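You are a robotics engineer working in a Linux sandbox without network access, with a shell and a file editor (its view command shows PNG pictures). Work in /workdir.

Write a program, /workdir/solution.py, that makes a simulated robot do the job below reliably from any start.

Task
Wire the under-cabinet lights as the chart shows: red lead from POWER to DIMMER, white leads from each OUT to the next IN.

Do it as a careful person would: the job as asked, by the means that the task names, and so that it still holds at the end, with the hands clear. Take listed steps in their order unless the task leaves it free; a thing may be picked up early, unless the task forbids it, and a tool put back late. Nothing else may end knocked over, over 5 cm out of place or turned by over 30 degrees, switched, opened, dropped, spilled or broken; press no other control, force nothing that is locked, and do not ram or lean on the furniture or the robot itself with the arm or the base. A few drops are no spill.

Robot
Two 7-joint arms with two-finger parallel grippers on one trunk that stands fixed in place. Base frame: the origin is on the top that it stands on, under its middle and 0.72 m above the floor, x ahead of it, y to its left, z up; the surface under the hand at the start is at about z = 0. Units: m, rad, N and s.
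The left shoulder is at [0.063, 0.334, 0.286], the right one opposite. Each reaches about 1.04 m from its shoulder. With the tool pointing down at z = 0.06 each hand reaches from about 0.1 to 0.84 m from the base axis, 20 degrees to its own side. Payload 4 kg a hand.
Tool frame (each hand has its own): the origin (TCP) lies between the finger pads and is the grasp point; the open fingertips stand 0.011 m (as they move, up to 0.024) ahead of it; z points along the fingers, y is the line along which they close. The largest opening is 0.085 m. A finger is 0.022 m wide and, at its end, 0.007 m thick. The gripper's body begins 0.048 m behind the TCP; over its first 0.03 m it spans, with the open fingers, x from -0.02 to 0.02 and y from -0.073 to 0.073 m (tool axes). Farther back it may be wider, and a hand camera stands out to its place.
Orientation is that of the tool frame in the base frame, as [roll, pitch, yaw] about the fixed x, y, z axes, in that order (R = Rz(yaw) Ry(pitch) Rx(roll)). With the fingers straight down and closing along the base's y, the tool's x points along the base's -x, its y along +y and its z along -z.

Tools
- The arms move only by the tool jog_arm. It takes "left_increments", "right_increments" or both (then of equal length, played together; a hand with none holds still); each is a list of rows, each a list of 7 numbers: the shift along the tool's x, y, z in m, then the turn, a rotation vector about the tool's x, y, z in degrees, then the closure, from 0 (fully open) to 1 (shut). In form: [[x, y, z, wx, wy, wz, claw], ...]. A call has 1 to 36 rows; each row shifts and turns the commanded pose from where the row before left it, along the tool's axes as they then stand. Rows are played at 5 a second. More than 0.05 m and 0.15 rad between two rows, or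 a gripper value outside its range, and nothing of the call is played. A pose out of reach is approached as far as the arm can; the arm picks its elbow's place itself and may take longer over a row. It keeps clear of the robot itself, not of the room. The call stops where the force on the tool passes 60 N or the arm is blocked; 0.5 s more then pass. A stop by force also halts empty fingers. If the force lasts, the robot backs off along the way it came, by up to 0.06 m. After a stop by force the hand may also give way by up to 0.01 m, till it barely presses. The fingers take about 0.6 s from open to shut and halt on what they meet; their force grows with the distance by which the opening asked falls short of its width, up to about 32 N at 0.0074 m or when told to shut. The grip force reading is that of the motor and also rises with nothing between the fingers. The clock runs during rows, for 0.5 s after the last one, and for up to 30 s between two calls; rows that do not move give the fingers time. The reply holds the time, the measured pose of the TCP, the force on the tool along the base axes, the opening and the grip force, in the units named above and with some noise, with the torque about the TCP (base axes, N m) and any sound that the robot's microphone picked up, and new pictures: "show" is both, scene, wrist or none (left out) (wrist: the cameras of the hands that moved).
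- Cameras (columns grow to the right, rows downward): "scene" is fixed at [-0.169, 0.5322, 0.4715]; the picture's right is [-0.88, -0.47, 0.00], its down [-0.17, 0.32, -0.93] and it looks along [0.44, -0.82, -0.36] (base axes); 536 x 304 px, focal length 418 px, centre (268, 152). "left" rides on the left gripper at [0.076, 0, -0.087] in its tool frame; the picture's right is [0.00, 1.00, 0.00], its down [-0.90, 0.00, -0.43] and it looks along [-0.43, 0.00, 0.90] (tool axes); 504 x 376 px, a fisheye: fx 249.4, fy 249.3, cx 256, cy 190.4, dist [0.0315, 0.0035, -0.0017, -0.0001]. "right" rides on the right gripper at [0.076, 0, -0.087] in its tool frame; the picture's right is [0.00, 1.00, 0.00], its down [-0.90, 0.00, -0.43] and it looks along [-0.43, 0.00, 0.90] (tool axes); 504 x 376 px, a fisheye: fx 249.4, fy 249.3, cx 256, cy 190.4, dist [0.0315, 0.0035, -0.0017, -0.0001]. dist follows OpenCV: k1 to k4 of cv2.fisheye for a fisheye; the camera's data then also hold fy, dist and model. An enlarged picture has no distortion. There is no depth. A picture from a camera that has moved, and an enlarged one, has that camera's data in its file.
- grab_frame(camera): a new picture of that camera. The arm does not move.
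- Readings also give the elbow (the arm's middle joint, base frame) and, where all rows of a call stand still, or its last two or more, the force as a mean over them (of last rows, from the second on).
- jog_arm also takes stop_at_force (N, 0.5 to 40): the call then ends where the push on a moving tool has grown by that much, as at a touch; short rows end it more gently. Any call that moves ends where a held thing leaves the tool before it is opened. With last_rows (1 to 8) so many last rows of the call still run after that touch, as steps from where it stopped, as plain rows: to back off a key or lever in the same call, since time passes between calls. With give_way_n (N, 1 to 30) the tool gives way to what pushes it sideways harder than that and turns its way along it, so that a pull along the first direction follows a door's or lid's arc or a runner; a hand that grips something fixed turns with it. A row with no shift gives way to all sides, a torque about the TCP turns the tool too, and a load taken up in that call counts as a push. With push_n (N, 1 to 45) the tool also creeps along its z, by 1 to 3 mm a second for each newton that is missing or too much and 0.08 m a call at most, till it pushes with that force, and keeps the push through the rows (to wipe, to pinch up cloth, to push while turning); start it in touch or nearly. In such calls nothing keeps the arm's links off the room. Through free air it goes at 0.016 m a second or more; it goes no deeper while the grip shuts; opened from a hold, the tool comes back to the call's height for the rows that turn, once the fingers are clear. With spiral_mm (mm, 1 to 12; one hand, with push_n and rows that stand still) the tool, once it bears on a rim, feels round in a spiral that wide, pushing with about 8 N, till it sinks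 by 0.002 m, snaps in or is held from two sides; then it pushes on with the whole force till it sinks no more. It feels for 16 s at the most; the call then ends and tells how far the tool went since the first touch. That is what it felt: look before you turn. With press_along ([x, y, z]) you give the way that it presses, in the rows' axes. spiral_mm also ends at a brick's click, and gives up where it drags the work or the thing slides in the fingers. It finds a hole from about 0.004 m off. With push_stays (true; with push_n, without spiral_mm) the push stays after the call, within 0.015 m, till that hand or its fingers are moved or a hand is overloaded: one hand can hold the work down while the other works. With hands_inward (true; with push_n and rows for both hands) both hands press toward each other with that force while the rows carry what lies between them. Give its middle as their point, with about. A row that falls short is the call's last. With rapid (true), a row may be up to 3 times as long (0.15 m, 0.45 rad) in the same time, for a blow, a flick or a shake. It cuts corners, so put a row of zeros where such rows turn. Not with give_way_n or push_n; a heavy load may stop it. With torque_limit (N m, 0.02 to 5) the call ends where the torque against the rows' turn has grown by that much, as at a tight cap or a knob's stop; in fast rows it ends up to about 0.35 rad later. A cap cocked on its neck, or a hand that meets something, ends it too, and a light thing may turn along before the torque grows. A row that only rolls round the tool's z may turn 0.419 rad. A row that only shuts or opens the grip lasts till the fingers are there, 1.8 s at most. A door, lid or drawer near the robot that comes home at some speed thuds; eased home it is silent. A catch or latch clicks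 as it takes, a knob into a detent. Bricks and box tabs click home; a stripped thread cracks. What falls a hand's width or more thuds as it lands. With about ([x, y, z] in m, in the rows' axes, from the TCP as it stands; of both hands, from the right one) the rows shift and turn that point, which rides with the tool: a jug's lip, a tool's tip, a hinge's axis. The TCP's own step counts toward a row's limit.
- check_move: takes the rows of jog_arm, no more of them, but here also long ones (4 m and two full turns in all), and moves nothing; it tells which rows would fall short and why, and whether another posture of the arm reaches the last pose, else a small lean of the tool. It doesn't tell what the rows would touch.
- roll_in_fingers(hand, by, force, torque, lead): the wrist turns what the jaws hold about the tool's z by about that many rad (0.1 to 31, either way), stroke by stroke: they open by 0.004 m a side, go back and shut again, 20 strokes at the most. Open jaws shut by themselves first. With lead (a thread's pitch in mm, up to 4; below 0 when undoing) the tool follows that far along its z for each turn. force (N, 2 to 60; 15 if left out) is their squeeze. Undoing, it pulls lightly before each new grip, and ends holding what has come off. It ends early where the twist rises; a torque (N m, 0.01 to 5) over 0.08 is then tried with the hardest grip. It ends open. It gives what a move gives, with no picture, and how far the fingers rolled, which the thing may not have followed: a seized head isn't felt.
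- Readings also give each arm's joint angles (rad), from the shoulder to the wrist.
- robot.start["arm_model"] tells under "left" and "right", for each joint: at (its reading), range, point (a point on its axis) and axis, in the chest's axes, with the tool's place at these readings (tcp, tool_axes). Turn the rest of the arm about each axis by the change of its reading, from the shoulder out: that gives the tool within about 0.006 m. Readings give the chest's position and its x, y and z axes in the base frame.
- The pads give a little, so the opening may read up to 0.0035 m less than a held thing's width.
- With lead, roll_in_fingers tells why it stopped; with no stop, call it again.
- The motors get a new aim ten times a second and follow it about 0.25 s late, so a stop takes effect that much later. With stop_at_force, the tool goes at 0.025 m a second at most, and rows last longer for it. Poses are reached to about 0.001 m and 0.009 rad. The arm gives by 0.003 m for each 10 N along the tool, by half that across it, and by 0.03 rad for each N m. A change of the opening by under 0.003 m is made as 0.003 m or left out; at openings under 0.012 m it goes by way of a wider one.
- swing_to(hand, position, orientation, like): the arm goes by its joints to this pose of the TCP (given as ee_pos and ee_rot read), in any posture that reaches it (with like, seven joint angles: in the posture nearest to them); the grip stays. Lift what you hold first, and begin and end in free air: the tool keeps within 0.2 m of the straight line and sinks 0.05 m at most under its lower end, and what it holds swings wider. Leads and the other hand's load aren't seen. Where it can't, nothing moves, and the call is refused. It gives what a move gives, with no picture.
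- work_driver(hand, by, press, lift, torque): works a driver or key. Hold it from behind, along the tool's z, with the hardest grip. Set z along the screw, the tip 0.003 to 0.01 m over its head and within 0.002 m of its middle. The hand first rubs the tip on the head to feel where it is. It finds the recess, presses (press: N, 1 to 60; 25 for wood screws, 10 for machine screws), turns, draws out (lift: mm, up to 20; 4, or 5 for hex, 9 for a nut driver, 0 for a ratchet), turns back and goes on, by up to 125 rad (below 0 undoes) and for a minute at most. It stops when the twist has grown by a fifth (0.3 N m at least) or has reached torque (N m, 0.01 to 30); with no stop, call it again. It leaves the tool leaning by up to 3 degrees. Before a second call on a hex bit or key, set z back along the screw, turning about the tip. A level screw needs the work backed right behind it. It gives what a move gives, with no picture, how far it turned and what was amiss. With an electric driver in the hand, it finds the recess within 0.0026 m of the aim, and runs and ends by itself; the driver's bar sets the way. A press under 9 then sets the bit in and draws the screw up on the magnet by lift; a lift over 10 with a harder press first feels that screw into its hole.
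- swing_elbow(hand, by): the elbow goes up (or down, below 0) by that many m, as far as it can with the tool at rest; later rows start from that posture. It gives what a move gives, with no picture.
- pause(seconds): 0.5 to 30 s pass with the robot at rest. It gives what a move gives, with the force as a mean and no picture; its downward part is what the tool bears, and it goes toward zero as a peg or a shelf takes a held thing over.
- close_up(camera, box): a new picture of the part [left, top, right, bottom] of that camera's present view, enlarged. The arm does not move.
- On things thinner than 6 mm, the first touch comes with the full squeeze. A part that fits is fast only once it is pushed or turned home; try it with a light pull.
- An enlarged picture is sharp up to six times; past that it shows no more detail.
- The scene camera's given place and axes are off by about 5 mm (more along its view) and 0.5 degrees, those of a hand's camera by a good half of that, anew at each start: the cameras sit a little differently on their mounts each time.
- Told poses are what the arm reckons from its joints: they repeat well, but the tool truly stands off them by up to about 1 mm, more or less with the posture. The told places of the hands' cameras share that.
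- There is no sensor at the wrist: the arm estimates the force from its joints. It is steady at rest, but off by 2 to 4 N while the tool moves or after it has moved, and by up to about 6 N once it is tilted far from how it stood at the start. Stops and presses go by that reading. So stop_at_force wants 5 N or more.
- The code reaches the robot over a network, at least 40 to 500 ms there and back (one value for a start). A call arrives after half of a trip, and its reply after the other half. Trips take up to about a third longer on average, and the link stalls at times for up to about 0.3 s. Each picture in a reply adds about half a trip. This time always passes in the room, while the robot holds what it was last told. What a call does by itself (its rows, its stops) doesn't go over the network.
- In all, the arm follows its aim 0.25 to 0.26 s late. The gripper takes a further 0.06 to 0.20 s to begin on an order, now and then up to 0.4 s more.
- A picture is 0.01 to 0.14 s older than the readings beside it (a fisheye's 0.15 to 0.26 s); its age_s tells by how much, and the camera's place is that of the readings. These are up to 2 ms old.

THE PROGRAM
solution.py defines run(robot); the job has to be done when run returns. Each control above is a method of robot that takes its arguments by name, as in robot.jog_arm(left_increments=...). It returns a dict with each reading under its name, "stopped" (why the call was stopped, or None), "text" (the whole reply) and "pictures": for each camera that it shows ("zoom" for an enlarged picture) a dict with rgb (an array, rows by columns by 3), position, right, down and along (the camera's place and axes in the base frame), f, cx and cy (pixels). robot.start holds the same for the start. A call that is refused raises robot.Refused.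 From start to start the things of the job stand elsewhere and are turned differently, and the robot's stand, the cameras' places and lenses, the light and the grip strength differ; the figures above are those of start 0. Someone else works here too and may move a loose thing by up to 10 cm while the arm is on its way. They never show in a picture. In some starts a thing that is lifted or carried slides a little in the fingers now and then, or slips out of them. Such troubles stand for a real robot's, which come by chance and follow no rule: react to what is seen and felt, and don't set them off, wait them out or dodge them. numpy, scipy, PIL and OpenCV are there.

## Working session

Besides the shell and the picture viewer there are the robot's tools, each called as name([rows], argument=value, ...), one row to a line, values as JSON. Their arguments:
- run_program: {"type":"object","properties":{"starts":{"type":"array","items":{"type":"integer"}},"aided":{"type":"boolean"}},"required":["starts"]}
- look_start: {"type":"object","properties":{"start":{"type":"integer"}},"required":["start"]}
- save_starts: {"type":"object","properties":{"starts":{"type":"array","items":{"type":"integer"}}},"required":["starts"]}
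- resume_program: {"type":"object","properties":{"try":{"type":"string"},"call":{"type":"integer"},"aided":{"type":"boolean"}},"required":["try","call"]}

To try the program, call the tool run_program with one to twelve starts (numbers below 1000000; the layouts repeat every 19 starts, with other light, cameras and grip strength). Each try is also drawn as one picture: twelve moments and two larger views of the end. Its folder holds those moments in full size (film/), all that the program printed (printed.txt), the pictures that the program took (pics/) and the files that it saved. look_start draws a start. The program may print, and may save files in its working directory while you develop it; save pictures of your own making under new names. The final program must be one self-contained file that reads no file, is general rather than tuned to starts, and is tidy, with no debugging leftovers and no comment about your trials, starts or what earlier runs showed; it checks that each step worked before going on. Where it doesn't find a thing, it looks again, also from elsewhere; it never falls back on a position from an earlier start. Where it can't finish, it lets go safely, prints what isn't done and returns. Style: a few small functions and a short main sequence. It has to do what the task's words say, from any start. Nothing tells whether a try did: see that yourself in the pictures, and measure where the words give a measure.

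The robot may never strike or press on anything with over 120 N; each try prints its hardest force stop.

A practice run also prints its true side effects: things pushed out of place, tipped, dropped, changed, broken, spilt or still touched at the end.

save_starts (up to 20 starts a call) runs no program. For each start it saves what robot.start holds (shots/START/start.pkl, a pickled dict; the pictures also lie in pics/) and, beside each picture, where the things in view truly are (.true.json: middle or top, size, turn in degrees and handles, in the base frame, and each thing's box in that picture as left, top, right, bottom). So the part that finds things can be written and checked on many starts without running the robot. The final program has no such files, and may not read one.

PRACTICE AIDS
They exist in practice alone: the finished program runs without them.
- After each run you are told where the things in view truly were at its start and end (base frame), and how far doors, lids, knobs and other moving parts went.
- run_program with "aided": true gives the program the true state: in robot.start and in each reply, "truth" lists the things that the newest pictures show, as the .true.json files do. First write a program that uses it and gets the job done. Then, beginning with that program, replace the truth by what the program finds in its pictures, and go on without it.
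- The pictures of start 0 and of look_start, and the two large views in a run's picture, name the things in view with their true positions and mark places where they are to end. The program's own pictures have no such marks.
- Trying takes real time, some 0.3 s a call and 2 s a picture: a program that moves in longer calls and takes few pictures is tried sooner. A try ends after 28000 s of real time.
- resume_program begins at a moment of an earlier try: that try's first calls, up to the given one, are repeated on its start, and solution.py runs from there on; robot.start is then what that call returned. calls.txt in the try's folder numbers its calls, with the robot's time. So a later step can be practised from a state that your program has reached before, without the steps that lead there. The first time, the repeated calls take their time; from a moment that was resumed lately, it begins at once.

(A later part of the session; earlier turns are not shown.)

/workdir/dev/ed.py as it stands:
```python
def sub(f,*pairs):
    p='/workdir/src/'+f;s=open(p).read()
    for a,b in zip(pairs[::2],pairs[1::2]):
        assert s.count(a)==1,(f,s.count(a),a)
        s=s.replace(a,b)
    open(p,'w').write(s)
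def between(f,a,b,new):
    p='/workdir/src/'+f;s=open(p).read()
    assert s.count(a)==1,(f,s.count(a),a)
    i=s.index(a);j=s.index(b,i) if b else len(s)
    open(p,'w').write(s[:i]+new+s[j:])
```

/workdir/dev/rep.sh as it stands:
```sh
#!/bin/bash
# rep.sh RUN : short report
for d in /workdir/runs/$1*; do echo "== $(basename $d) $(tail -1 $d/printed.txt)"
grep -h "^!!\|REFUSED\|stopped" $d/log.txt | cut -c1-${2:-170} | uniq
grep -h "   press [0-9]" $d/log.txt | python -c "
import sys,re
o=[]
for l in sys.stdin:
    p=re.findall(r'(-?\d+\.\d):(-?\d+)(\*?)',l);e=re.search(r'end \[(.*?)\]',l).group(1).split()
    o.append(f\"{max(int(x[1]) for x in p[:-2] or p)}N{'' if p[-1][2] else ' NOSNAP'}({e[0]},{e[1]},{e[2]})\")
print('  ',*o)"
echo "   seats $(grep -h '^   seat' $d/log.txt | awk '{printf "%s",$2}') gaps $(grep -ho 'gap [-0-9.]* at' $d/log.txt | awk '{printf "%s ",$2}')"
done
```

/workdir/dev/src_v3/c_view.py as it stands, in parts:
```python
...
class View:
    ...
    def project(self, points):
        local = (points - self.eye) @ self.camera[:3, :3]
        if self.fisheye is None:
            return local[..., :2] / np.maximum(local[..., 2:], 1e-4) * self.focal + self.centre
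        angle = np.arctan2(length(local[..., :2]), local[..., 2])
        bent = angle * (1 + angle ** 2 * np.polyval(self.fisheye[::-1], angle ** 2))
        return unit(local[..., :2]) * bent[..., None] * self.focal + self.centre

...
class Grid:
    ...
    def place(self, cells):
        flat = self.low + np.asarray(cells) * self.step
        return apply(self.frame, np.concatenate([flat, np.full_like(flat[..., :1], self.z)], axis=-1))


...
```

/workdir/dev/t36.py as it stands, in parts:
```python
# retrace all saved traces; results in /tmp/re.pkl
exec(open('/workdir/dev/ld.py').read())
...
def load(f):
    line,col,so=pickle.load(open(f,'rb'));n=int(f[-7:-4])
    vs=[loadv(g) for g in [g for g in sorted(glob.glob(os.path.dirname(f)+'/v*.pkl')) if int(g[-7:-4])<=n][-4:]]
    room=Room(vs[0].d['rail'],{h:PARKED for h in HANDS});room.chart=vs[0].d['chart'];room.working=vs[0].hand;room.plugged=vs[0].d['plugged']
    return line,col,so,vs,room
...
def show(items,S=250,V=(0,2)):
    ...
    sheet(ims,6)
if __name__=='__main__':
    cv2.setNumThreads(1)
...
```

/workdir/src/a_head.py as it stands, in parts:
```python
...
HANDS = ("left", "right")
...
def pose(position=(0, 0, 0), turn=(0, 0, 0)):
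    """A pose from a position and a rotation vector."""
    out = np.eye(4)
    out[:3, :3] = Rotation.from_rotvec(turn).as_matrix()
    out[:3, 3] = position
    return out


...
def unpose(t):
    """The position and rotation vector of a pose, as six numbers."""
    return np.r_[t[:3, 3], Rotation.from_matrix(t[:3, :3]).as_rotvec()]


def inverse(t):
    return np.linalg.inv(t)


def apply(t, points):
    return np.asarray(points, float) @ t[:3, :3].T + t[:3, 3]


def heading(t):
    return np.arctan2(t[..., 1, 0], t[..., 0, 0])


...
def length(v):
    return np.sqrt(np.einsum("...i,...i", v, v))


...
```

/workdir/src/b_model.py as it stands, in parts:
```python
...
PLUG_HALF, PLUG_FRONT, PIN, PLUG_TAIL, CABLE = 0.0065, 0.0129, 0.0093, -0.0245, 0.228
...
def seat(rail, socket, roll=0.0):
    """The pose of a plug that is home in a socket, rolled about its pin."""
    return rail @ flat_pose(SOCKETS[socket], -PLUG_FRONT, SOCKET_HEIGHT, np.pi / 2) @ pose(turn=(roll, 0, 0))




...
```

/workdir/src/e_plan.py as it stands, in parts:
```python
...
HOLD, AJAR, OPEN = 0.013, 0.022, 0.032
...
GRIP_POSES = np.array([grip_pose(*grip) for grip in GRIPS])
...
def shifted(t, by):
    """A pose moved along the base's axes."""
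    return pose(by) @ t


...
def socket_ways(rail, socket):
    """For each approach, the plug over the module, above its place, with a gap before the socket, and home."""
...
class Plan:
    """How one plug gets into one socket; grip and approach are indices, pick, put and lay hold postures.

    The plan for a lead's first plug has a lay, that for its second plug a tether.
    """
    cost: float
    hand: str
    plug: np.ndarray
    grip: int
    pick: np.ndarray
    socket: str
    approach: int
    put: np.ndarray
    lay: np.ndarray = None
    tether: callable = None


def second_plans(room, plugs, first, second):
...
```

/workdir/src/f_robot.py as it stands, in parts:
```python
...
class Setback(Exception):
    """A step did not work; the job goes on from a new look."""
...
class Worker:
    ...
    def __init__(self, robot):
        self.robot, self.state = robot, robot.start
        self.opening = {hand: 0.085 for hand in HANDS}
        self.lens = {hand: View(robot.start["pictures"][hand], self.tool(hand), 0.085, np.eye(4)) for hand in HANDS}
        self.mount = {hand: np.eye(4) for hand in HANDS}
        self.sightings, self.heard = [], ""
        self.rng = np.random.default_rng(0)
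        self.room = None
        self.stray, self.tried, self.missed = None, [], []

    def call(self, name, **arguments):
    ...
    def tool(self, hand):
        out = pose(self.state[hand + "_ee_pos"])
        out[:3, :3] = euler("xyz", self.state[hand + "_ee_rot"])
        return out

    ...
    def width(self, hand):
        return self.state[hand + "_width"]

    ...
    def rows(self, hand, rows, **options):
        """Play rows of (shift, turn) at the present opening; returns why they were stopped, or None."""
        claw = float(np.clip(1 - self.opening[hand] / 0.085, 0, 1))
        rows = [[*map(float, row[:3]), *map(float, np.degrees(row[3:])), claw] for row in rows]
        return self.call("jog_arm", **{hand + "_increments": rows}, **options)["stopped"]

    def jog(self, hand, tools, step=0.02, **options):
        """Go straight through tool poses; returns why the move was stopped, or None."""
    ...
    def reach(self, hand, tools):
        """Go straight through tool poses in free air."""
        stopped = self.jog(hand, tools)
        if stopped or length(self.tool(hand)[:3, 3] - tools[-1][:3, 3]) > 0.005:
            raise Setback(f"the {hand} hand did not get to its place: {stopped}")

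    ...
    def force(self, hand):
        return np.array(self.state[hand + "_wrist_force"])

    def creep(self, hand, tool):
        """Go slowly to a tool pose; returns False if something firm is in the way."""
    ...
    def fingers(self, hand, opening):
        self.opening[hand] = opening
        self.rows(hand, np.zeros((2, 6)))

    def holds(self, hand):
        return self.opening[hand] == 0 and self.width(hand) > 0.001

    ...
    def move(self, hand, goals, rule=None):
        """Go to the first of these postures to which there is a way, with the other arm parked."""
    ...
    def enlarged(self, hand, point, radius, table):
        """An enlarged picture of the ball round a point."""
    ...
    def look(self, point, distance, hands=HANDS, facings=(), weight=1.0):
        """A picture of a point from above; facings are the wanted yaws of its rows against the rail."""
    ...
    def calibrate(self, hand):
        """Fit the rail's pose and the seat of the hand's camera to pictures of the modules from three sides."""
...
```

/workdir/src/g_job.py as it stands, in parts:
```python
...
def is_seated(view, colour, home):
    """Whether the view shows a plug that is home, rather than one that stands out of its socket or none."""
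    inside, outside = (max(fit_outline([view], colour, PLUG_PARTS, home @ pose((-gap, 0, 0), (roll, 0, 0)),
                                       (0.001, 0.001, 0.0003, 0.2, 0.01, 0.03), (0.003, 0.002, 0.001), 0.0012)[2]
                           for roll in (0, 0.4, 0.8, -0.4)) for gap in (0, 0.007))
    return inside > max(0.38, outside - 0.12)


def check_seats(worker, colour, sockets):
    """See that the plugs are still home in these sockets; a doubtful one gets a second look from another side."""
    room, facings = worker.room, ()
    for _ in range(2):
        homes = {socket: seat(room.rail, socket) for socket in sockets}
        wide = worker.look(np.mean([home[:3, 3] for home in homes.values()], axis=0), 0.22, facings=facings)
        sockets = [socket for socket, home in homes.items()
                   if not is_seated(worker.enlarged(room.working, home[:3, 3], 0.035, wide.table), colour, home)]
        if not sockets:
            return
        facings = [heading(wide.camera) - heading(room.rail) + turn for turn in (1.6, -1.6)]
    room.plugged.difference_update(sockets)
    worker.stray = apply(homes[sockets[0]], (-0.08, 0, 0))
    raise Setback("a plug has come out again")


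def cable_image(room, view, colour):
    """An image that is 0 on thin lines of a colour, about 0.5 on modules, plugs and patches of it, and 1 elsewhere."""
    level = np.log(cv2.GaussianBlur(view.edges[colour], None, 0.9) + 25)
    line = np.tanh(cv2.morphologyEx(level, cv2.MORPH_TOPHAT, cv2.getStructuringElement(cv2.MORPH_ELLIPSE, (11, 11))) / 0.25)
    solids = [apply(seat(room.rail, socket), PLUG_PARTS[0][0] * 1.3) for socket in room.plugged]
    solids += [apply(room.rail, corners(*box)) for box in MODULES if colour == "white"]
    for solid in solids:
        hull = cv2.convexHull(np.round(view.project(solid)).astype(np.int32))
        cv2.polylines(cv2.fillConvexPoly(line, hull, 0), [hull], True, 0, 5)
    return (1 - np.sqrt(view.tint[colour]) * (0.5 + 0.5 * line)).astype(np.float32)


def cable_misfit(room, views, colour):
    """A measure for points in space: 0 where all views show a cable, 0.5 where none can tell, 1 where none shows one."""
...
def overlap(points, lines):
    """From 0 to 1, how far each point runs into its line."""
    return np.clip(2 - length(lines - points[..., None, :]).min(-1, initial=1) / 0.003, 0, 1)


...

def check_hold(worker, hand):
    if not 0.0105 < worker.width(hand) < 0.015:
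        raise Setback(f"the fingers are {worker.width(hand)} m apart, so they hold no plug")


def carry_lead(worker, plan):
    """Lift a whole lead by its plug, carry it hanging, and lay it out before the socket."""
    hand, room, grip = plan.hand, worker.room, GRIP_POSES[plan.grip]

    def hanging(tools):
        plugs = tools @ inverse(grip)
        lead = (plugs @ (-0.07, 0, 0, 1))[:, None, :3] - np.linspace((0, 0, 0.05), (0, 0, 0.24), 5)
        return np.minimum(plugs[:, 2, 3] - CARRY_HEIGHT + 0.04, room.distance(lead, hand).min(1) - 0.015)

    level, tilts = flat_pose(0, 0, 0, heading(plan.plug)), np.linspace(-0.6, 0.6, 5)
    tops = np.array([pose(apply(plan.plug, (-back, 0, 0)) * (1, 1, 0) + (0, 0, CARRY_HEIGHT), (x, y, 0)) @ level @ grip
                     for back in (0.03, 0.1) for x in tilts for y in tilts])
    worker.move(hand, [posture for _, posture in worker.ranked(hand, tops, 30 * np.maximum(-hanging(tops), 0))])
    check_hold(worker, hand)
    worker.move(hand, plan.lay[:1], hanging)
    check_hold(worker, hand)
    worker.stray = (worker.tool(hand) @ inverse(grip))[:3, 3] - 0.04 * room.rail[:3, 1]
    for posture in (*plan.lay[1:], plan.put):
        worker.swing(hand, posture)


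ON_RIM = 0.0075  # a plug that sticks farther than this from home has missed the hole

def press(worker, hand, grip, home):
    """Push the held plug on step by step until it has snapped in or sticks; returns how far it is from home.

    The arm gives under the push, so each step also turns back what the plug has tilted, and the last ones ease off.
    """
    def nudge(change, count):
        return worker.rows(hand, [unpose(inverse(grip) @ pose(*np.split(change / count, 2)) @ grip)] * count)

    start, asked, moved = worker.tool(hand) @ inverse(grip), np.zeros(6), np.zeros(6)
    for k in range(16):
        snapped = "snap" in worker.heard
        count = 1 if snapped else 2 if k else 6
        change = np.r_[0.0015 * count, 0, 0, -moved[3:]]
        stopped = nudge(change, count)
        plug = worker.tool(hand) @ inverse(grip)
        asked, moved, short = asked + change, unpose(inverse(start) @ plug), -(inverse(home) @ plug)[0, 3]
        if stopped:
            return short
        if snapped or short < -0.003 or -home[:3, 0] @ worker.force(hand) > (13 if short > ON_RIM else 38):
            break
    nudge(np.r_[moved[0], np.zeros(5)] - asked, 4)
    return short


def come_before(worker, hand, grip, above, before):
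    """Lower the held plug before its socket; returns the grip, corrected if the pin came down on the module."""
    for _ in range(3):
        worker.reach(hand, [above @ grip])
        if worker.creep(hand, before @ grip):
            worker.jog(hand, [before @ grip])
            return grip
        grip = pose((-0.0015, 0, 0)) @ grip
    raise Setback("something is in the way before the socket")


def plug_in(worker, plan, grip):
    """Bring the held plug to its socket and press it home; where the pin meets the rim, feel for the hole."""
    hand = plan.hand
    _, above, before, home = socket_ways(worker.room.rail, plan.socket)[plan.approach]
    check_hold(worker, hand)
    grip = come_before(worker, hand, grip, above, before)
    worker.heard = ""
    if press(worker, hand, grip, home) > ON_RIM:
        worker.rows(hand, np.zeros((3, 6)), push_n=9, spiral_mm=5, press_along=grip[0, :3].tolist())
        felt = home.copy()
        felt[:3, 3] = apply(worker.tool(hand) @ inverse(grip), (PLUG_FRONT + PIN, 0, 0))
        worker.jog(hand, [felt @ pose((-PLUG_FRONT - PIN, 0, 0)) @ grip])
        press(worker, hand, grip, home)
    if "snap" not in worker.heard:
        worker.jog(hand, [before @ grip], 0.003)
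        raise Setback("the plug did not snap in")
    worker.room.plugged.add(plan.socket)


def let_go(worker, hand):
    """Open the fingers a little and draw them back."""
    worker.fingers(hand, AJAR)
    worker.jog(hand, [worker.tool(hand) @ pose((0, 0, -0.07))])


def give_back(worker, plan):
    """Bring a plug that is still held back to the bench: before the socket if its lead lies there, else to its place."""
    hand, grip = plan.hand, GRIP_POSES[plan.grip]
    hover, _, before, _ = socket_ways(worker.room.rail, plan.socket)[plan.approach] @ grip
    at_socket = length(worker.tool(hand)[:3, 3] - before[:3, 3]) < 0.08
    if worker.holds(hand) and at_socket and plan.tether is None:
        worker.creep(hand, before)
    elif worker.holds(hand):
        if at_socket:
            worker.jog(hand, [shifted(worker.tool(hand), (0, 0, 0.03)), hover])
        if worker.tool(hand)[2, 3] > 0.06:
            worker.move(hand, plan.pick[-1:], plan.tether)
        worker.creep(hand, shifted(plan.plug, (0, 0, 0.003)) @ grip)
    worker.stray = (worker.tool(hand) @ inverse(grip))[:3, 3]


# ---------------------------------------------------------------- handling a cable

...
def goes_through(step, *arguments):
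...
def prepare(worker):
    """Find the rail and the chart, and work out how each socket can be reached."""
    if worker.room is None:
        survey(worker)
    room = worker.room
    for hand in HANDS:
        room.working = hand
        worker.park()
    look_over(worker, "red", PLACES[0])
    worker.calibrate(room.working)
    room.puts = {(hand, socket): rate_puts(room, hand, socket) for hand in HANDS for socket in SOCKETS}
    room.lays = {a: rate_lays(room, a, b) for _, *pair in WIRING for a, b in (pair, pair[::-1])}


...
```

```bash
cd /workdir && rm -f log.txt; for r in 033 034 035; do dev/rep.sh $r 60 | grep -v "^!!\|seats" | cut -c1-260; done; head -c 600 runs/035_start78/calls.txt; grep -h "   press [0-9]" runs/037_start78/log.txt runs/035_start78/log.txt | cut -c1-300
```

```text
== 033_start20 END t 794.5 calls 494 plugged 8
114 t196 jog r 11 {'stop_at_force': 8} [0.131, 0.0163, 0.071
439 t721 jog r 16 {'stop_at_force': 8} [0.1602, -0.0066, 0.0
441 t725 jog r 6 {'stop_at_force': 8} [0.163, -0.0069, 0.104
   19N(-2.1,-0.1,-0.3) 17N(-1.7,0.2,-0.6) 21N(-0.2,0.1,-0.5) 12N(-0.2,0.3,-0.2) 14N(-1.2,-0.2,-0.3) 11N(-0.7,0.3,-0.1) 21N(-1.4,-0.,-0.2) 15N(-1.1,-0.2,-0.2)
== 033_start21 END t 1310.7 calls 653 plugged 7
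545 t1103 jog r 4 {'stop_at_force': 10} [0.0035, -0.557, 0.0
546 t1104 jog r 3 {'stop_at_force': 10} [0.0032, -0.5572, 0.
547 t1106 jog r 3 {'stop_at_force': 10} [0.0032, -0.5573, 0.
565 t1142 jog r 4 {'stop_at_force': 10} [-0.0138, -0.5591, 0
566 t1143 jog r 3 {'stop_at_force': 10} [-0.0147, -0.5598, 0
567 t1144 jog r 3 {'stop_at_force': 10} [-0.0142, -0.5597, 0
   13N(-0.,-0.3,-0.7) 12N(0.6,-0.1,-0.7) 25N(-1.8,-0.2,-0.4) 13N(0.4,-0.1,-0.8) 19N(-1.,-0.5,-0.7) 17N(-1.2,-0.5,-0.1) 11N(-0.9,-0.6,-0.4)
== 033_start30 END t 824.4 calls 517 plugged 8
364 t622 jog l 6 {'stop_at_force': 8} [0.1942, -0.2009, 0.11
   13N(-0.1,-0.6,-0.6) 12N(0.2,-0.6,-0.5) 12N(0.2,0.6,-0.7) 35N(-0.5,0.6,-0.3) 19N(-0.5,0.5,-0.1) 9N(-0.1,-0.6,-0.4) 8N(-0.4,-0.5,-0.2) 17N(-0.3,-0.6,-0.6)
== 033_start37 END t 1709.3 calls 842 plugged 8
407 t841 jog r 13 {'stop_at_force': 8} [0.1647, -0.4291, 0.0
   16N(-1.1,-0.5,-0.7) 17N(-0.5,-0.9,-1.4) 22N(-0.5,0.2,-0.5) 20N(0.4,0.2,-0.3) 18N(-0.1,-0.6,-0.5) 18N(0.3,-0.5,-0.4) 15N(-0.5,-0.6,0.2) 10N(-0.3,-0.3,-0.6)
== 034_start19 END t 1091.5 calls 568 plugged 8
138 t281 jog l 17 {'stop_at_force': 8} [0.1369, -0.0139, 0.0
226 t456 jog l 5 {'stop_at_force': 10} [0.1302, -0.2979, 0.0
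228 t459 jog l 5 {'stop_at_force': 10} [0.1305, -0.3008, 0.0
229 t461 jog l 2 {'stop_at_force': 10} [0.1301, -0.2987, 0.0
492 t957 jog r 9 {'stop_at_force': 8} [0.1624, -0.2804, 0.11
538 t1034 jog r 13 {'stop_at_force': 8} [0.1443, -0.4445, 0.
   11N(-1.,-0.4,-0.2) 22N(-1.1,-0.4,-0.6) 10N(-1.9,-0.3,0.1) 13N(0.3,-0.5,-0.6) 20N(-0.2,-0.6,-0.3) 16N(-0.7,-0.5,-0.2) 14N(-0.4,-0.4,-0.6) 14N(-0.3,-0.3,-0.2)
== 034_start23 END t 745.9 calls 421 plugged 8
   17N(-1.4,-1.,-0.5) 20N(-0.6,-0.3,-0.2) 11N(-0.6,-0.2,-0.3) 15N(0.7,-0.3,-0.4) 20N(-0.9,-0.9,-0.3) 14N(-0.6,-0.5,-0.1) 13N(0.4,-0.5,-0.3) 10N(-0.3,-0.5,-0.1)
== 034_start25 END t 407.4 calls 259 plugged 4
118 t204 jog l 12 {'stop_at_force': 8} [0.1358, -0.0163, 0.0
   12N(1.4,-0.5,-0.3) 14N(0.1,-0.7,-0.6) 10N(-0.5,-0.5,-0.7) 10N(0.1,-0.4,-0.6)
== 034_start32 END t 1021.4 calls 583 plugged 8
100 REFUSED swing_to {'hand': 'right', 'position': [0.122456
177 t326 jog l 9 {'stop_at_force': 8} [0.1154, -0.0058, 0.06
229 t425 jog r 7 {'stop_at_force': 8} [0.1494, 0.0603, 0.092
434 t790 jog l 7 {'stop_at_force': 8} [0.239, -0.2116, 0.11]
   11N(0.3,0.,-0.3) 12N(-0.2,0.8,-1.1) 15N(-0.7,-0.5,-0.6) 16N(-1.3,-0.1,0.) 12N(-1.3,-0.2,-0.4) 7N(-0.9,-0.4,0.1) 7N(-0.,0.1,-0.2) 18N(0.,-0.4,-0.1)
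== 034_start35 END t 578.3 calls 340 plugged 8
   17N(0.4,-0.3,-0.4) 19N(0.6,-0.,-0.3) 9N(-0.1,-0.1,0.5) 15N(-0.5,-0.2,-0.7) 18N(-1.8,0.1,-0.5) 18N(-2.3,0.1,-0.5) 12N NOSNAP(-7.8,-0.1,1.) 20N(-2.,-0.,0.2) 13N(-0.1,-0.1,-0.5)
== 034_start40 END t 1222.8 calls 765 plugged 8
185 REFUSED swing_to {'hand': 'left', 'position': [0.1545590
401 t662 swing r [-0.0277, -0.5254, 0.2421] [-1.97, -0.16, 0
432 t713 swing r [0.2624, -0.1942, 0.3036] [0.87, -0.01, 0.0
464 t776 swing r [-0.0631, -0.2809, 0.3063] [-2.23, -0.25, 0
489 t818 swing r [-0.0861, -0.3429, 0.2079] [2.49, 0.2, -0.3
633 t1023 swing r [-0.1138, -0.1962, 0.2494] [2.49, -0.06, 0
668 t1076 swing r [-0.0582, -0.531, 0.2534] [-2.32, -0.18, 0
   9N(-1.5,0.3,-0.8) 18N(-1.3,0.2,-0.4) 13N(-1.,-0.1,-0.6) 12N(0.4,0.,-0.1) 12N(-0.7,-0.1,-0.4) 13N(0.2,-0.2,-0.3) 8N(0.7,-0.3,-0.3) 14N(-0.6,-0.1,-0.1)
== 034_start56 END t 1340.7 calls 814 plugged 7
158 t286 jog l 9 {'stop_at_force': 8} [0.1107, 0.0406, 0.070
201 t360 jog l 9 {'stop_at_force': 8} [0.1187, 0.0331, 0.085
232 t391 jog l 4 {} [0.0935, 0.0535, 0.0995] [1.41, 0.31, -0
262 t452 jog l 21 {'stop_at_force': 8} [0.1023, -0.0068, 0.0
418 t720 jog r 13 {'stop_at_force': 8} [0.1586, -0.4324, 0.0
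536 t924 jog l 7 {'stop_at_force': 8} [0.1915, -0.2378, 0.10
705 t1195 jog r 4 {} [0.0993, 0.0555, 0.0957] [1.5, 0.49, 0.
751 t1266 jog r 4 {} [0.096, 0.0544, 0.0918] [1.43, 0.51, 0.
   20N(-1.9,-0.6,-0.6) 19N(-1.8,-1.3,-1.7) 12N(0.5,-1.2,-0.) 17N(0.3,-1.4,-0.) 15N(-1.4,-0.3,-1.) 9N(-0.4,-1.5,-0.6) 20N(-1.4,-1.6,-0.7) 17N(-1.,-1.5,-0.6)
== 035_start22 END t 748.6 calls 485 plugged 8
   14N(0.8,-0.6,-0.2) 17N(0.3,0.,-0.2) 15N(0.4,-0.5,-0.3) 14N(0.5,-0.5,-0.2) 19N(0.6,-0.3,-0.6) 15N(0.5,-0.2,-0.7) 14N(1.2,-0.2,-0.3) 18N(0.6,-0.1,-0.7)
== 035_start26 END t 715.1 calls 394 plugged 8
106 t235 jog l 5 {'stop_at_force': 10} [0.0941, 0.0117, 0.05
107 t236 jog l 4 {'stop_at_force': 10} [0.0941, 0.0115, 0.05
108 t237 jog l 4 {'stop_at_force': 10} [0.0937, 0.0118, 0.05
110 t240 jog l 5 {'stop_at_force': 10} [0.093, 0.011, 0.0584
111 t241 jog l 4 {'stop_at_force': 10} [0.0932, 0.0106, 0.05
112 t243 jog l 4 {'stop_at_force': 10} [0.0932, 0.0108, 0.05
   13N(-1.2,0.2,0.7) 11N NOSNAP(-8.7,-0.4,-0.3) 22N(-4.4,-0.2,-0.7) 12N(-0.7,-0.1,-0.6) 13N(0.1,0.3,0.1) 13N(-0.5,0.3,-0.9) 10N(-0.3,-0.1,-0.3) 13N(0.1,-0.,-0.5) 16N(-0.8,-0.4,-0.2)
== 035_start28 END t 618.3 calls 385 plugged 8
   9N(-1.,-0.4,-0.4) 10N(-1.,-0.8,-0.4) 11N(-1.6,-0.7,-0.2) 17N(-1.5,-0.4,-0.8) 18N(-0.9,-0.2,1.3) 8N(1.1,-0.5,-0.3) 13N(-1.3,-0.6,-1.1) 15N(-0.6,-0.3,-0.6)
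== 035_start59 END t 1044.9 calls 619 plugged 7
539 t912 jog l 12 {'stop_at_force': 8} [0.1323, -0.2736, 0.0
   29N(0.1,-0.4,-1.1) 20N(-0.1,-0.4,-0.5) 36N(-0.9,-0.3,-0.5) 20N(0.1,-0.4,-0.3) 19N(-0.1,-0.4,-1.7) 24N(-0.1,-0.1,-0.7) 14N(0.4,-0.6,-0.6) 19N(0.5,-0.5,-1.)
== 035_start75 END t 1105.4 calls 551 plugged 8
145 t321 jog l 9 {'stop_at_force': 8} [0.0836, 0.0469, 0.063
171 t380 jog l 8 {'stop_at_force': 8} [0.1169, -0.0207, 0.05
350 t749 jog r 3 {'push_n': 9, 'spiral_mm': 5} [0.1453, -0.2
   15N(-0.9,-0.9,-0.6) 19N(-1.6,-0.8,-0.6) 19N(-2.1,-0.7,-0.) 12N(-2.,-1.,-0.4) 14N NOSNAP(-8.9,-0.3,-1.) 14N(-4.8,-0.3,-1.1) 18N(-1.,-1.,-0.5) 7N(-0.8,-0.8,-0.7) 8N(-1.,-0.9,-0.6)
== 035_start78 END t 1365.7 calls 666 plugged 7
192 t375 jog r 4 {} [0.1463, -0.2727, 0.1008] [0.23, 0.54, -
   14N(-1.,-0.3,-0.5) 11N(-1.5,-0.1,-0.) 27N(-1.8,-0.,-0.7) 32N NOSNAP(-5.5,-0.1,0.1) 18N(-0.3,-0.3,-0.4) 15N(-1.6,-0.5,0.4) 14N(-1.6,-0.6,-0.3) 12N(-1.7,-0.5,-0.3)
== 035_start94 END t 1072.4 calls 564 plugged 8
149 t304 jog l 7 {'stop_at_force': 8} [0.1114, -0.02, 0.0608
176 t366 jog l 7 {'stop_at_force': 8} [0.1489, -0.0049, 0.09
380 t752 jog l 20 {'stop_at_force': 8} [0.2065, -0.2458, 0.0
517 t993 jog r 10 {'stop_at_force': 8} [0.1707, -0.4252, 0.0
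   19N(-1.,-1.1,-0.4) 19N(-0.6,-0.9,-0.3) 16N(-1.,-0.7,-0.2) 9N(0.2,-0.8,-0.2) 11N(0.2,-0.7,-0.6) 13N(0.4,-0.8,-0.3) 11N(-0.5,-0.6,-0.6) 15N(-0.3,-0.8,-0.2)
1 1.0 s jog_arm
2 2.5 s jog_arm
3 3.9 s pause
4 4.2 s grab_frame
5 5.8 s pause
6 6.2 s grab_frame
7 8.2 s swing_to
8 9.7 s pause
9 10.0 s grab_frame
10 12.2 s swing_to
11 13.6 s pause
12 13.9 s grab_frame
13 17.4 s swing_to
14 20.4 s swing_to
15 24.7 s swing_to
16 28.0 s swing_to
17 31.3 s swing_to
18 34.6 s swing_to
19 39.1 s swing_to
20 43.6 s swing_to
21 48.0 s swing_to
22 49.4 s pause
23 49.8 s grab_frame
24 57.1 s swing_to
25 58.6 s pause
26 58.9 s grab_frame
27 65.0 s swing_to
28 66.3 s pause
29 66.6 s grab_frame
30 72.4 s swing_to
31 73.8 s pause
32 74.2 s grab_frame
33 86.9 s swing_to
   press 9 -8.6:6 -7.4:10 -7.0:14 -6.4:16 -5.7:20 -5.2:24 -1.5:22* -1.4:24* -1.5:1* pitch [11, 9, 8, 5, 4, 5, -4, -4, 2] end [-1.5 -0.5  0.2 -3.2  2.  -1.6] [-0.9 -4.5 -0.2]
   press 65 -7.4:6 -6.3:10 -5.4:14 -0.9:13* -1.0:18* -1.0:4* end [-1.  -0.3 -0.5  3.1  1.   4.6] [-3.5 -0.3  1.8]
   press 101 -7.4:6 -5.9:9 -4.4:10 -1.5:11* -1.5:15* -1.5:1* end [-1.5 -0.1 -0.  -2.   0.  -2.1] [-1.5 -0.9  0.4]
   press 153 -3.5:8 -2.6:17 -1.7:27* -1.4:31* -1.8:2* end [ -1.8  -0.   -0.7  -3.7 -13.3  -9.2] [-2.  -2.2  0.5]
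   press 190 -8.7:6 -8.0:9 -7.2:12 -6.7:16 -6.5:20 -6.1:26 -5.8:29 -5.8:32 -5.7:37 -5.5:-1 end [-5.5 -0.1  0.1 -4.1 -5.  -4.2] [ 1.2 -1.5  2.4]
   press 327 -6.5:9 -5.2:13 -2.2:14 -0.3:18* -0.3:22* -0.3:2* end [-0.3 -0.3 -0.4 -0.4  0.   0.4] [-1.7 -1.3  0.3]
   press 377 -8.8:5 -7.4:8 -7.1:10 -6.3:13 -5.7:15 -1.6:15* -1.6:17* -1.6:0* end [-1.6 -0.5  0.4  2.2  3.3  4.1] [-0.5  0.   1.2]
   press 433 -7.1:10 -5.7:14 -2.3:13* -1.5:14* -1.6:0* end [-1.6 -0.6 -0.3 -3.4  2.3  0.2] [-0.5 -1.4 -0.5]
   press 462 -7.0:6 -5.5:12 -1.7:9* -1.7:11* -1.7:0* end [-1.7 -0.5 -0.3  5.4  0.8 -0.1] [-0.3 -1.1  0.4]
```

```bash
cd /workdir && grep -n "" runs/035_start78/log.txt | awk -F: '$2 ~ /^(17[5-9]|18[0-9]|19[0-9]|20[0-2]) /' | cut -d: -f2- | sed 's/\[[-0-9., ]\{30,\}\] \[/[/' | cut -c1-260; cat runs/036_start78/log.txt | sed 's/\[[-0-9., ]\{30,\}\] \[/[/' | cut -c1-260 | head -20; cat dev/x.py | tail -8 | cut -c1-400
```

```text
175 t349 swing r [0.1653, -0.4365, 0.0961] [-0.89, 0.59, 0.02, 2.21, -0.07, 1.0, -0.02] dq 0.02 [0.4, -0.8, -0.5] 0.0133 
176 t352 swing r [0.1889, -0.3482, 0.1009] [-0.32, 0.55, 0.01, 2.28, -0.1, 0.97, -0.04] dq 0.01 [1.4, -0.5, -1.5] 0.0133 
177 t354 swing r [0.1555, -0.2729, 0.1053] [0.25, 0.52, -0.0, 2.35, -0.13, 0.94, -0.06] dq 0.02 [0.6, -0.7, -0.8] 0.0133 
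178 t356 jog r 3 {} [0.1311, -0.2757, 0.0671] [2.0, -0.1, 0.1] 0.0133 
179 t358 jog r 5 {'stop_at_force': 10} [0.131, -0.2754, 0.0453] [-0.5, 0.2, -0.9] 0.013 
180 t359 jog r 1 {} [0.1318, -0.2743, 0.0462] [-0.1, -0.3, -0.3] 0.013 
191 t374 jog r 3 {} [0.1383, -0.2744, 0.0461] [11.4, -4.2, 3.0] 0.013 
192 t375 jog r 4 {} [0.1463, -0.2727, 0.1008] [-0.1, 0.0, -1.0] 0.0 stopped in row 4 (right hand): the held thing left the tool; the commanded pose is now the measured one
193 t378 swing r [0.1838, -0.3442, 0.0975] [-0.35, 0.57, -0.02, 2.3, -0.1, 0.95, -0.05] dq 0.01 [0.5, -0.6, -0.5] 0.0 
194 t380 swing r [0.1648, -0.432, 0.0937] [-0.93, 0.6, -0.01, 2.22, -0.08, 0.99, -0.04] dq 0.03 [1.6, -0.9, 0.4] 0.0 
195 t383 swing r [0.0861, -0.4962, 0.0897] [-1.51, 0.63, -0.01, 2.15, -0.06, 1.03, -0.03] dq 0.0 [-0.1, -0.1, 1.2] 0.0 
196 t386 swing r [-0.0262, -0.4997, 0.086] [-2.09, 0.66, -0.0, 2.08, -0.04, 1.07, -0.02] dq 0.04 [0.4, -1.1, 1.6] 0.0 
197 t389 jog r 13 {'stop_at_force': 10} [-0.0395, -0.5213, 0.03] [0.7, -1.1, 0.9] 0.0 
198 t391 jog r 2 {} [-0.0394, -0.5212, 0.0301] [0.8, -1.3, 0.8] 0.022 
199 t392 jog r 4 {} [-0.0599, -0.5595, 0.0861] [0.2, -1.4, -0.3] 0.022 
200 t397 swing r [-0.0434, -0.5425, 0.1629] [-2.01, 0.3, 0.03, 2.1, -0.02, 1.07, -1.1] dq 0.03 [-0.1, -0.7, 1.3] 0.022 
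201 t401 swing r [-0.021, -0.5067, 0.2043] [-2.0, -0.13, 0.0, 2.35, -0.0, 0.92, -2.23] dq 0.05 [-0.3, -0.7, -0.4] 0.022 
2 grab_frame right
3 close_up right
4 t363 jog r 2 {} [0.1339, -0.2746, 0.0463] [-1.4, -2.9, -0.7] 0.013 
5 t365 jog r 2 {} [0.1345, -0.2746, 0.0466] [-3.6, -3.1, -1.1] 0.013 
6 t366 jog r 2 {} [0.1358, -0.2747, 0.0469] [-7.6, -3.2, -2.0] 0.013 
7 t367 jog r 2 {} [0.1369, -0.2745, 0.0469] [-9.9, -2.3, -0.6] 0.013 
8 t368 jog r 2 {} [0.1374, -0.2747, 0.0468] [-13.4, -2.2, -1.1] 0.013 
9 t370 jog r 2 {} [0.1382, -0.2745, 0.0472] [-16.1, -1.9, -3.0] 0.013 
10 t371 jog r 2 {} [0.1386, -0.2745, 0.0473] [-20.2, -1.8, -4.4] 0.013 
11 t372 jog r 2 {} [0.1391, -0.2746, 0.0473] [-25.7, -1.2, -5.7] 0.013 
12 t373 jog r 2 {} [0.1395, -0.2746, 0.0474] [-28.4, -0.6, -3.8] 0.013 
13 close_up right
    w.sightings=[(k,) for k in HANDS]
    try:
        h="right"; home=seat(room.rail,"1 OUT")
        grip=inverse(home@pose((-0.0124,0.0005,0)))@w.tool(h)
        press(w,h,grip,home); room.working=None; print(open("log.txt").read()[-400:])
    except Exception:
        print(_traceback.format_exc()[-400:])
    w.park()
```

```bash
cd /workdir && ls -la /tmp/re.pkl; cat > dev/t37.py <<'EOF'
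exec(open('/workdir/dev/t36.py').read().split("if __name__")[0])
R=pickle.load(open('/tmp/re.pkl','rb'))
out=[]
for r in R:
    line,col,so,vs,room=load(r[0]);m=cable_misfit(room,vs,col);new=r[1]
    d=ndimage.uniform_filter1d(m(new),5)
    # doubling in pictures: points far apart along the line that coincide in a view
    dbl=[]
    for v in vs:
        p=v.project(new);D=cdist(p,p);k=np.arange(len(p));far=np.abs(k[:,None]-k)>4
        dbl.append(int(((D<4)&far).any(1).sum()))
    out.append((d.mean(),r[0].split('start')[1][:-4].replace('/line',':'),col[0],round(r[4]*1e3,1),round(float(d.max()),2),round(r[6]*1e3),dbl))
for o in sorted(out,reverse=True)[:36]: print(f"{o[0]:.2f}",*o[1:])
EOF
python dev/t37.py
```

```text
-rw-r--r-- 1 agent agent 101565 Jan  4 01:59 /tmp/re.pkl
0.29 75:208 r -12.6 0.69 12 [0, 0, 0, 0]
0.27 75:139 r -29.9 0.56 24 [0, 2, 0, 0]
0.27 75:191 r -4.3 0.62 6 [0, 0, 0, 2]
0.27 56:194 r -4.2 0.8 11 [0, 8, 0, 0]
0.26 56:177 r -5.3 0.74 12 [0, 8, 0, 0]
0.25 75:164 r -27.2 0.52 6 [0, 0, 0, 0]
0.25 56:150 r -26.7 0.53 11 [0, 0, 0, 0]
0.25 94:143 r 4.1 0.54 6 [0, 0, 0, 0]
0.25 19:126 r -10.2 0.51 6 [0, 0, 0, 0]
0.24 40:246 w -7.5 0.62 75 [10, 15, 14, 0]
0.24 75:418 w -2.2 0.61 8 [0, 0, 3, 0]
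0.23 94:168 r 2.3 0.55 7 [0, 12, 0, 0]
0.21 32:171 r -6.0 0.51 6 [0, 0, 0, 0]
0.21 75:543 w 18.8 0.59 6 [13, 14, 15, 13]
0.20 94:399 w 33.3 0.44 6 [0, 2, 0, 0]
0.20 32:196 r -0.2 0.54 6 [0, 0, 0, 0]
0.19 32:452 w 64.1 0.34 6 [0, 2, 2, 0]
0.19 32:574 w 64.0 0.33 6 [0, 2, 3, 2]
0.19 94:555 w 30.9 0.44 6 [0, 2, 4, 0]
0.18 40:529 w -8.1 0.56 98 [17, 17, 17, 15]
0.16 25:112 r -4.0 0.53 8 [0, 0, 0, 0]
0.15 19:513 w 12.8 0.4 6 [0, 0, 4, 0]
0.15 19:284 w 11.6 0.37 6 [0, 0, 14, 0]
0.15 75:234 r 21.9 0.37 6 [4, 0, 2, 2]
0.15 59:128 r 22.1 0.31 6 [0, 0, 0, 0]
0.15 78:120 r 20.1 0.29 6 [0, 0, 0, 0]
0.14 59:240 w 8.5 0.25 6 [2, 0, 4, 2]
0.14 59:220 w 8.9 0.26 6 [2, 3, 2, 3]
0.14 19:485 w 12.8 0.3 6 [3, 5, 14, 0]
0.14 56:771 w 17.6 0.37 6 [0, 0, 0, 0]
0.14 56:805 w 33.7 0.38 6 [0, 7, 15, 0]
0.12 56:553 w 32.2 0.29 6 [0, 10, 12, 0]
0.12 19:257 w 10.9 0.25 6 [0, 0, 0, 0]
0.12 40:119 r 16.7 0.29 6 [0, 0, 0, 0]
0.12 32:213 r 1.9 0.37 6 [0, 0, 0, 0]
0.12 40:510 r 17.1 0.3 6 [0, 0, 0, 0]
```

```bash
cd /workdir && cp -r src dev/src_v4 && cp /tmp/re.pkl /tmp/re_old.pkl && python - <<'EOF'
exec(open('/workdir/dev/ed.py').read())
sub('g_job.py','''    """From 0 to 1, how far each point runs into its line."""
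    return np.clip(2 - length(lines - points[..., None, :]).min(-1, initial=1) / 0.003, 0, 1)''',
'''    """From 0 to 1, how far each point runs into its line, as far as that can be told from above."""
    apart = length((lines - points[..., None, :]) * (1, 1, 0.35)).min(-1, initial=1)
    return np.clip(2 - apart / 0.003, 0, 1)''')
EOF
timeout 560 python dev/t36.py 034 035 | head -3; python dev/t37.py | head -22; cat > dev/t38.py <<'EOF'
exec(open('/workdir/dev/t36.py').read().split("if __name__")[0])
A=pickle.load(open('/tmp/re_old.pkl','rb'));B=pickle.load(open('/tmp/re.pkl','rb'))
D=[(max(cdist(a[1],b[1]).min(1).max(),cdist(a[1],b[1]).min(0).max()),a,b) for a,b in zip(A,B)]
D=sorted(D,key=lambda d:-d[0])[:9]
for d,a,b in D: print(a[0][18:],round(d*1e3),round(a[4]*1e3,1),round(b[4]*1e3,1),round(a[5],2),round(b[5],2))
show([b[:2] for d,a,b in D])
EOF
python dev/t38.py
```

```text
90 cpu 3.3 misfit [0.01 0.03 0.09 0.16 0.26 0.31]
start40/line246.pkl white diff 103 gap 18.1->-11.4 misfit 0.25 step 82
start40/line529.pkl white diff 58 gap 20.9->-7.8 misfit 0.21 step 134
0.31 75:208 r -13.3 0.65 6 [0, 8, 0, 0]
0.30 75:139 r -27.3 0.64 8 [0, 4, 0, 0]
0.26 56:150 r -23.8 0.53 8 [0, 0, 0, 0]
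0.26 56:194 r -4.0 0.77 11 [0, 7, 0, 0]
0.26 75:543 w -1.8 0.61 12 [0, 0, 4, 0]
0.25 40:246 w -11.4 0.7 82 [0, 13, 10, 0]
0.25 56:177 r -4.3 0.73 11 [0, 8, 0, 0]
0.25 75:164 r -27.4 0.53 6 [0, 0, 0, 0]
0.25 75:191 r -0.5 0.61 6 [0, 0, 0, 0]
0.25 19:126 r -10.2 0.51 6 [0, 0, 0, 0]
0.24 94:143 r 0.9 0.52 6 [0, 2, 0, 0]
0.24 75:418 w -2.2 0.61 8 [0, 0, 3, 0]
0.22 94:168 r 1.6 0.54 6 [0, 10, 0, 0]
0.21 32:196 r 6.5 0.53 7 [0, 0, 0, 0]
0.21 40:529 w -7.8 0.6 134 [0, 0, 0, 0]
0.21 94:399 w 33.3 0.47 6 [0, 0, 0, 0]
0.21 32:171 r -2.2 0.51 6 [0, 0, 0, 0]
0.19 32:574 w 64.0 0.33 6 [0, 0, 2, 0]
0.19 32:452 w 64.1 0.34 6 [0, 2, 2, 0]
0.19 94:555 w 32.4 0.41 6 [0, 2, 4, 0]
0.16 56:771 w 18.2 0.38 6 [0, 0, 0, 0]
0.16 75:234 r 21.8 0.37 6 [4, 0, 2, 2]
start75/line139.pkl 28 -29.9 -27.3 0.27 0.3
start75/line543.pkl 28 18.8 -1.8 0.21 0.26
start40/line529.pkl 24 -8.1 -7.8 0.18 0.21
start75/line208.pkl 18 -12.6 -13.3 0.29 0.31
start75/line507.pkl 17 22.1 21.5 0.11 0.16
start40/line246.pkl 15 -7.5 -11.4 0.24 0.25
start56/line150.pkl 13 -26.7 -23.8 0.25 0.26
start75/line191.pkl 10 -4.3 -0.5 0.27 0.25
start19/line158.pkl 10 13.3 13.3 0.09 0.11
```

View /workdir/dev/s.png

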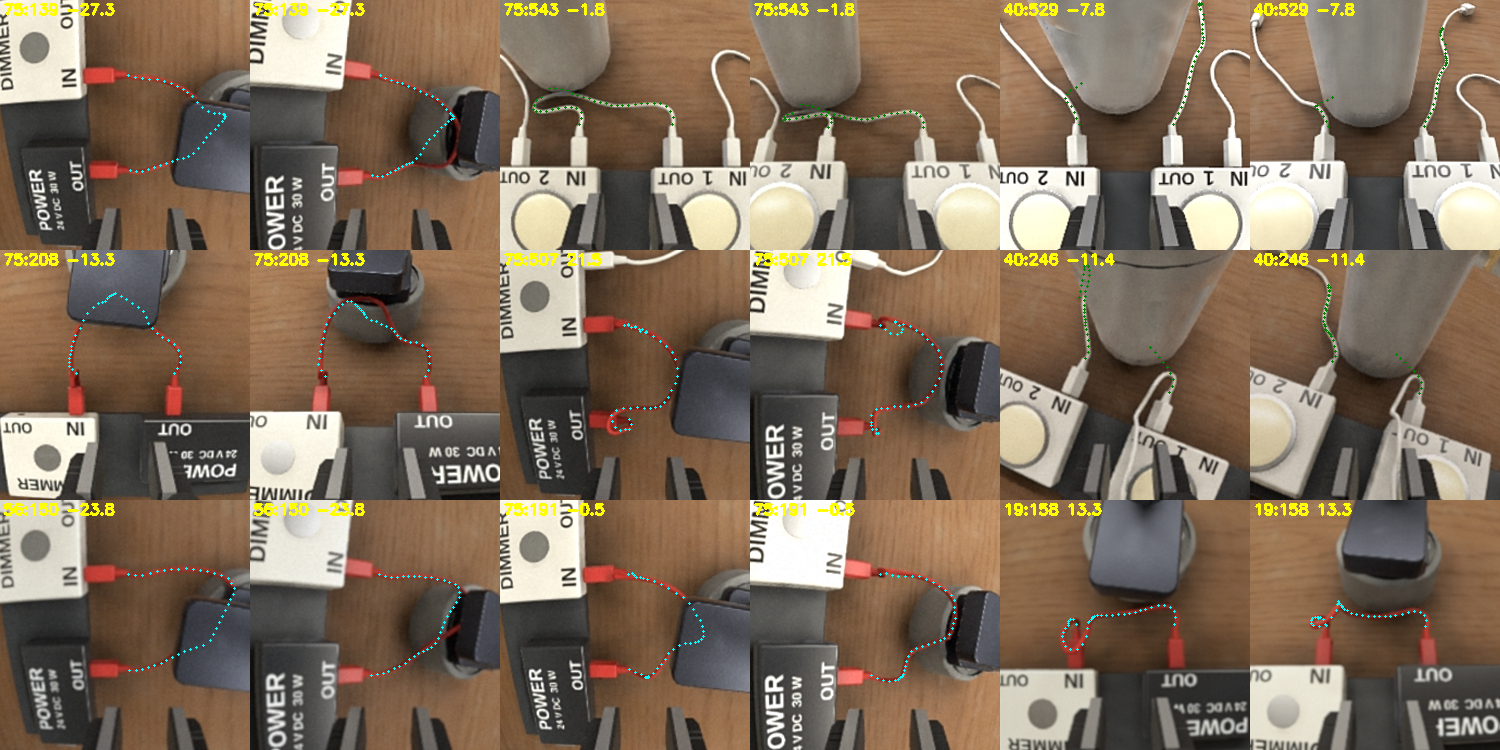

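```bash
cd /workdir && python - <<'EOF'
exec(open('/workdir/dev/ed.py').read())
sub('e_plan.py','''    lay: np.ndarray = None
    tether: callable = None
''','''    lay: np.ndarray = None
    tether: callable = None
    snapped: bool = False
''')
sub('f_robot.py','''        self.stray, self.tried, self.missed = None, [], []
''','''        self.stray, self.tried, self.missed, self.plans = None, [], [], {}
''')
between('g_job.py','def check_seats(','def cable_image(','''def doubtful_seats(worker, colour, sockets):
    """Those of the sockets that show no plug that is home, neither at a first look nor from another side."""
    room, facings = worker.room, ()
    for _ in range(2):
        homes = {socket: seat(room.rail, socket) for socket in sockets}
        wide = worker.look(np.mean([home[:3, 3] for home in homes.values()], axis=0), 0.22, facings=facings)
        sockets = [socket for socket, home in homes.items()
                   if not is_seated(worker.enlarged(room.working, home[:3, 3], 0.035, wide.table), colour, home)]
        if not sockets:
            break
        facings = [heading(wide.camera) - heading(room.rail) + turn for turn in (1.6, -1.6)]
    return sockets


''')
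between('g_job.py','def plug_in(','# ---------------------------------------------------------------- handling a cable','''def plug_in(worker, plan, grip):
    """Bring the held plug to its socket and press it in; where the pin meets the rim, feel for the hole."""
    hand = plan.hand
    _, above, before, home = socket_ways(worker.room.rail, plan.socket)[plan.approach]
    check_hold(worker, hand)
    grip = come_before(worker, hand, grip, above, before)
    if not press(worker, plan, grip, home):
        worker.rows(hand, np.zeros((3, 6)), push_n=9, spiral_mm=5, press_along=grip[0, :3].tolist())
        felt = home.copy()
        felt[:3, 3] = apply(worker.tool(hand) @ inverse(grip), (PLUG_FRONT + PIN, 0, 0))
        worker.jog(hand, [felt @ pose((-PLUG_FRONT - PIN, 0, 0)) @ grip])
        if not press(worker, plan, grip, home):
            worker.jog(hand, [before @ grip], 0.003)
            raise Setback("the pin did not find its hole")
    worker.room.plugged.add(plan.socket)
    worker.plans[plan.socket] = plan


def let_go(worker, hand):
    """Open the fingers a little and draw them back."""
    worker.fingers(hand, AJAR)
    worker.jog(hand, [worker.tool(hand) @ pose((0, 0, -0.07))])


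def press_again(worker, plan):
    """Feel for the plug in the plan's socket, which may stand out of it; grip it anew and press it home."""
    hand, grip = plan.hand, GRIP_POSES[plan.grip]
    _, above, _, home = socket_ways(worker.room.rail, plan.socket)[plan.approach]
    worker.move(hand, [plan.put])
    try:
        worker.fingers(hand, AJAR)
        come_before(worker, hand, grip, above, home @ pose((-PIN, 0, 0)))
        worker.fingers(hand, 0)
        if not holds_plug(worker, hand):
            worker.room.plugged.remove(plan.socket)
            worker.stray = apply(home, (-0.08, 0, 0))
            raise Setback("a plug has come out again")
        press(worker, plan, pose((-0.005, 0, 0)) @ grip, home)
    finally:
        let_go(worker, hand)
    if not plan.snapped:
        raise Setback("the plug does not snap in")


def give_back(worker, plan):
    """Bring a plug that is still held back to the bench: before the socket if its lead lies there, else to its place."""
    hand, grip = plan.hand, GRIP_POSES[plan.grip]
    hover, _, before, _ = socket_ways(worker.room.rail, plan.socket)[plan.approach] @ grip
    if worker.holds(hand) and length(worker.tool(hand)[:3, 3] - before[:3, 3]) < 0.08:
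        if plan.tether is None:
            worker.creep(hand, before)
            return
        worker.jog(hand, [shifted(worker.tool(hand), (0, 0, 0.03)), hover])
    if worker.holds(hand):
        if worker.tool(hand)[2, 3] > 0.06:
            worker.move(hand, plan.pick[-1:], plan.tether)
        worker.creep(hand, shifted(plan.plug, (0, 0, 0.003)) @ grip)


''')
between('g_job.py','def check_hold(','def carry_lead(','''def holds_plug(worker, hand):
    return 0.0105 < worker.width(hand) < 0.015


def check_hold(worker, hand):
    if not holds_plug(worker, hand):
        raise Setback(f"the fingers are {worker.width(hand)} m apart, so they hold no plug")


''')
between('g_job.py','def press(worker','def come_before(','''def press(worker, plan, grip, home):
    """Push the held plug on step by step until it has snapped in or sticks; returns whether its pin is in the hole.

    The arm gives under the push, so each step also turns back what the plug has tilted, and the last ones ease off.
    """
    def nudge(change, count):
        return worker.rows(plan.hand, [unpose(inverse(grip) @ pose(*np.split(change / count, 2)) @ grip)] * count)

    start, asked, moved = worker.tool(plan.hand) @ inverse(grip), np.zeros(6), np.zeros(6)
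    for k in range(16):
        last = "snap" in worker.heard
        count = 1 if last else 2 if k else 6
        change = np.r_[0.0015 * count, 0, 0, -moved[3:]]
        stopped = nudge(change, count)
        plug = worker.tool(plan.hand) @ inverse(grip)
        asked, moved, short = asked + change, unpose(inverse(start) @ plug), -(inverse(home) @ plug)[0, 3]
        push = -home[:3, 0] @ worker.force(plan.hand)
        if stopped or last or short < -0.003 or push > (13 if short > ON_RIM else 38):
            break
    if not stopped:
        nudge(np.r_[moved[0], np.zeros(5)] - asked, 4)
    plan.snapped |= "snap" in worker.heard
    return plan.snapped or short < ON_RIM


''')
sub('g_job.py','''    """Lower the held plug before its socket; returns the grip, corrected if the pin came down on the module."""
    for _ in range(3):
        worker.reach(hand, [above @ grip])
        if worker.creep(hand, before @ grip):
            worker.jog(hand, [before @ grip])
''','''    """Lower the held plug before its socket; returns the grip, corrected if the pin came down on the module."""
    worker.heard = ""
    for _ in range(3):
        worker.reach(hand, [above @ grip])
        if worker.creep(hand, before @ grip):
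            worker.jog(hand, [before @ grip])
''',
'''        give_back(worker, plan)
        raise
    finally:
        let_go(worker, plan.hand)
''','''        goes_through(give_back, worker, plan)
        worker.stray = (worker.tool(plan.hand) @ inverse(GRIP_POSES[plan.grip]))[:3, 3]
        raise
    finally:
        let_go(worker, plan.hand)
    if not plan.snapped:
        press_again(worker, plan)


def check_seats(worker, colour, sockets):
    """Make sure that the plugs in these sockets are home; one that does not look so or never snapped is pressed."""
    doubtful = doubtful_seats(worker, colour, sockets)
    for socket in sockets:
        if socket in doubtful or not worker.plans[socket].snapped:
            press_again(worker, worker.plans[socket])
''',
'''    worker.calibrate(room.working)
''','''    if not sum(goes_through(worker.calibrate, hand) for hand in sorted(HANDS, key=room.working.__ne__)):
        raise Setback("the rail's place could not be measured")
''')
EOF
grep -n "ON_RIM" src/g_job.py
```

```text
266:ON_RIM = 0.0075  # a plug that sticks farther than this from home has missed the hole
286:        if stopped or last or short < -0.003 or push > (13 if short > ON_RIM else 38):
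291:    return plan.snapped or short < ON_RIM
```

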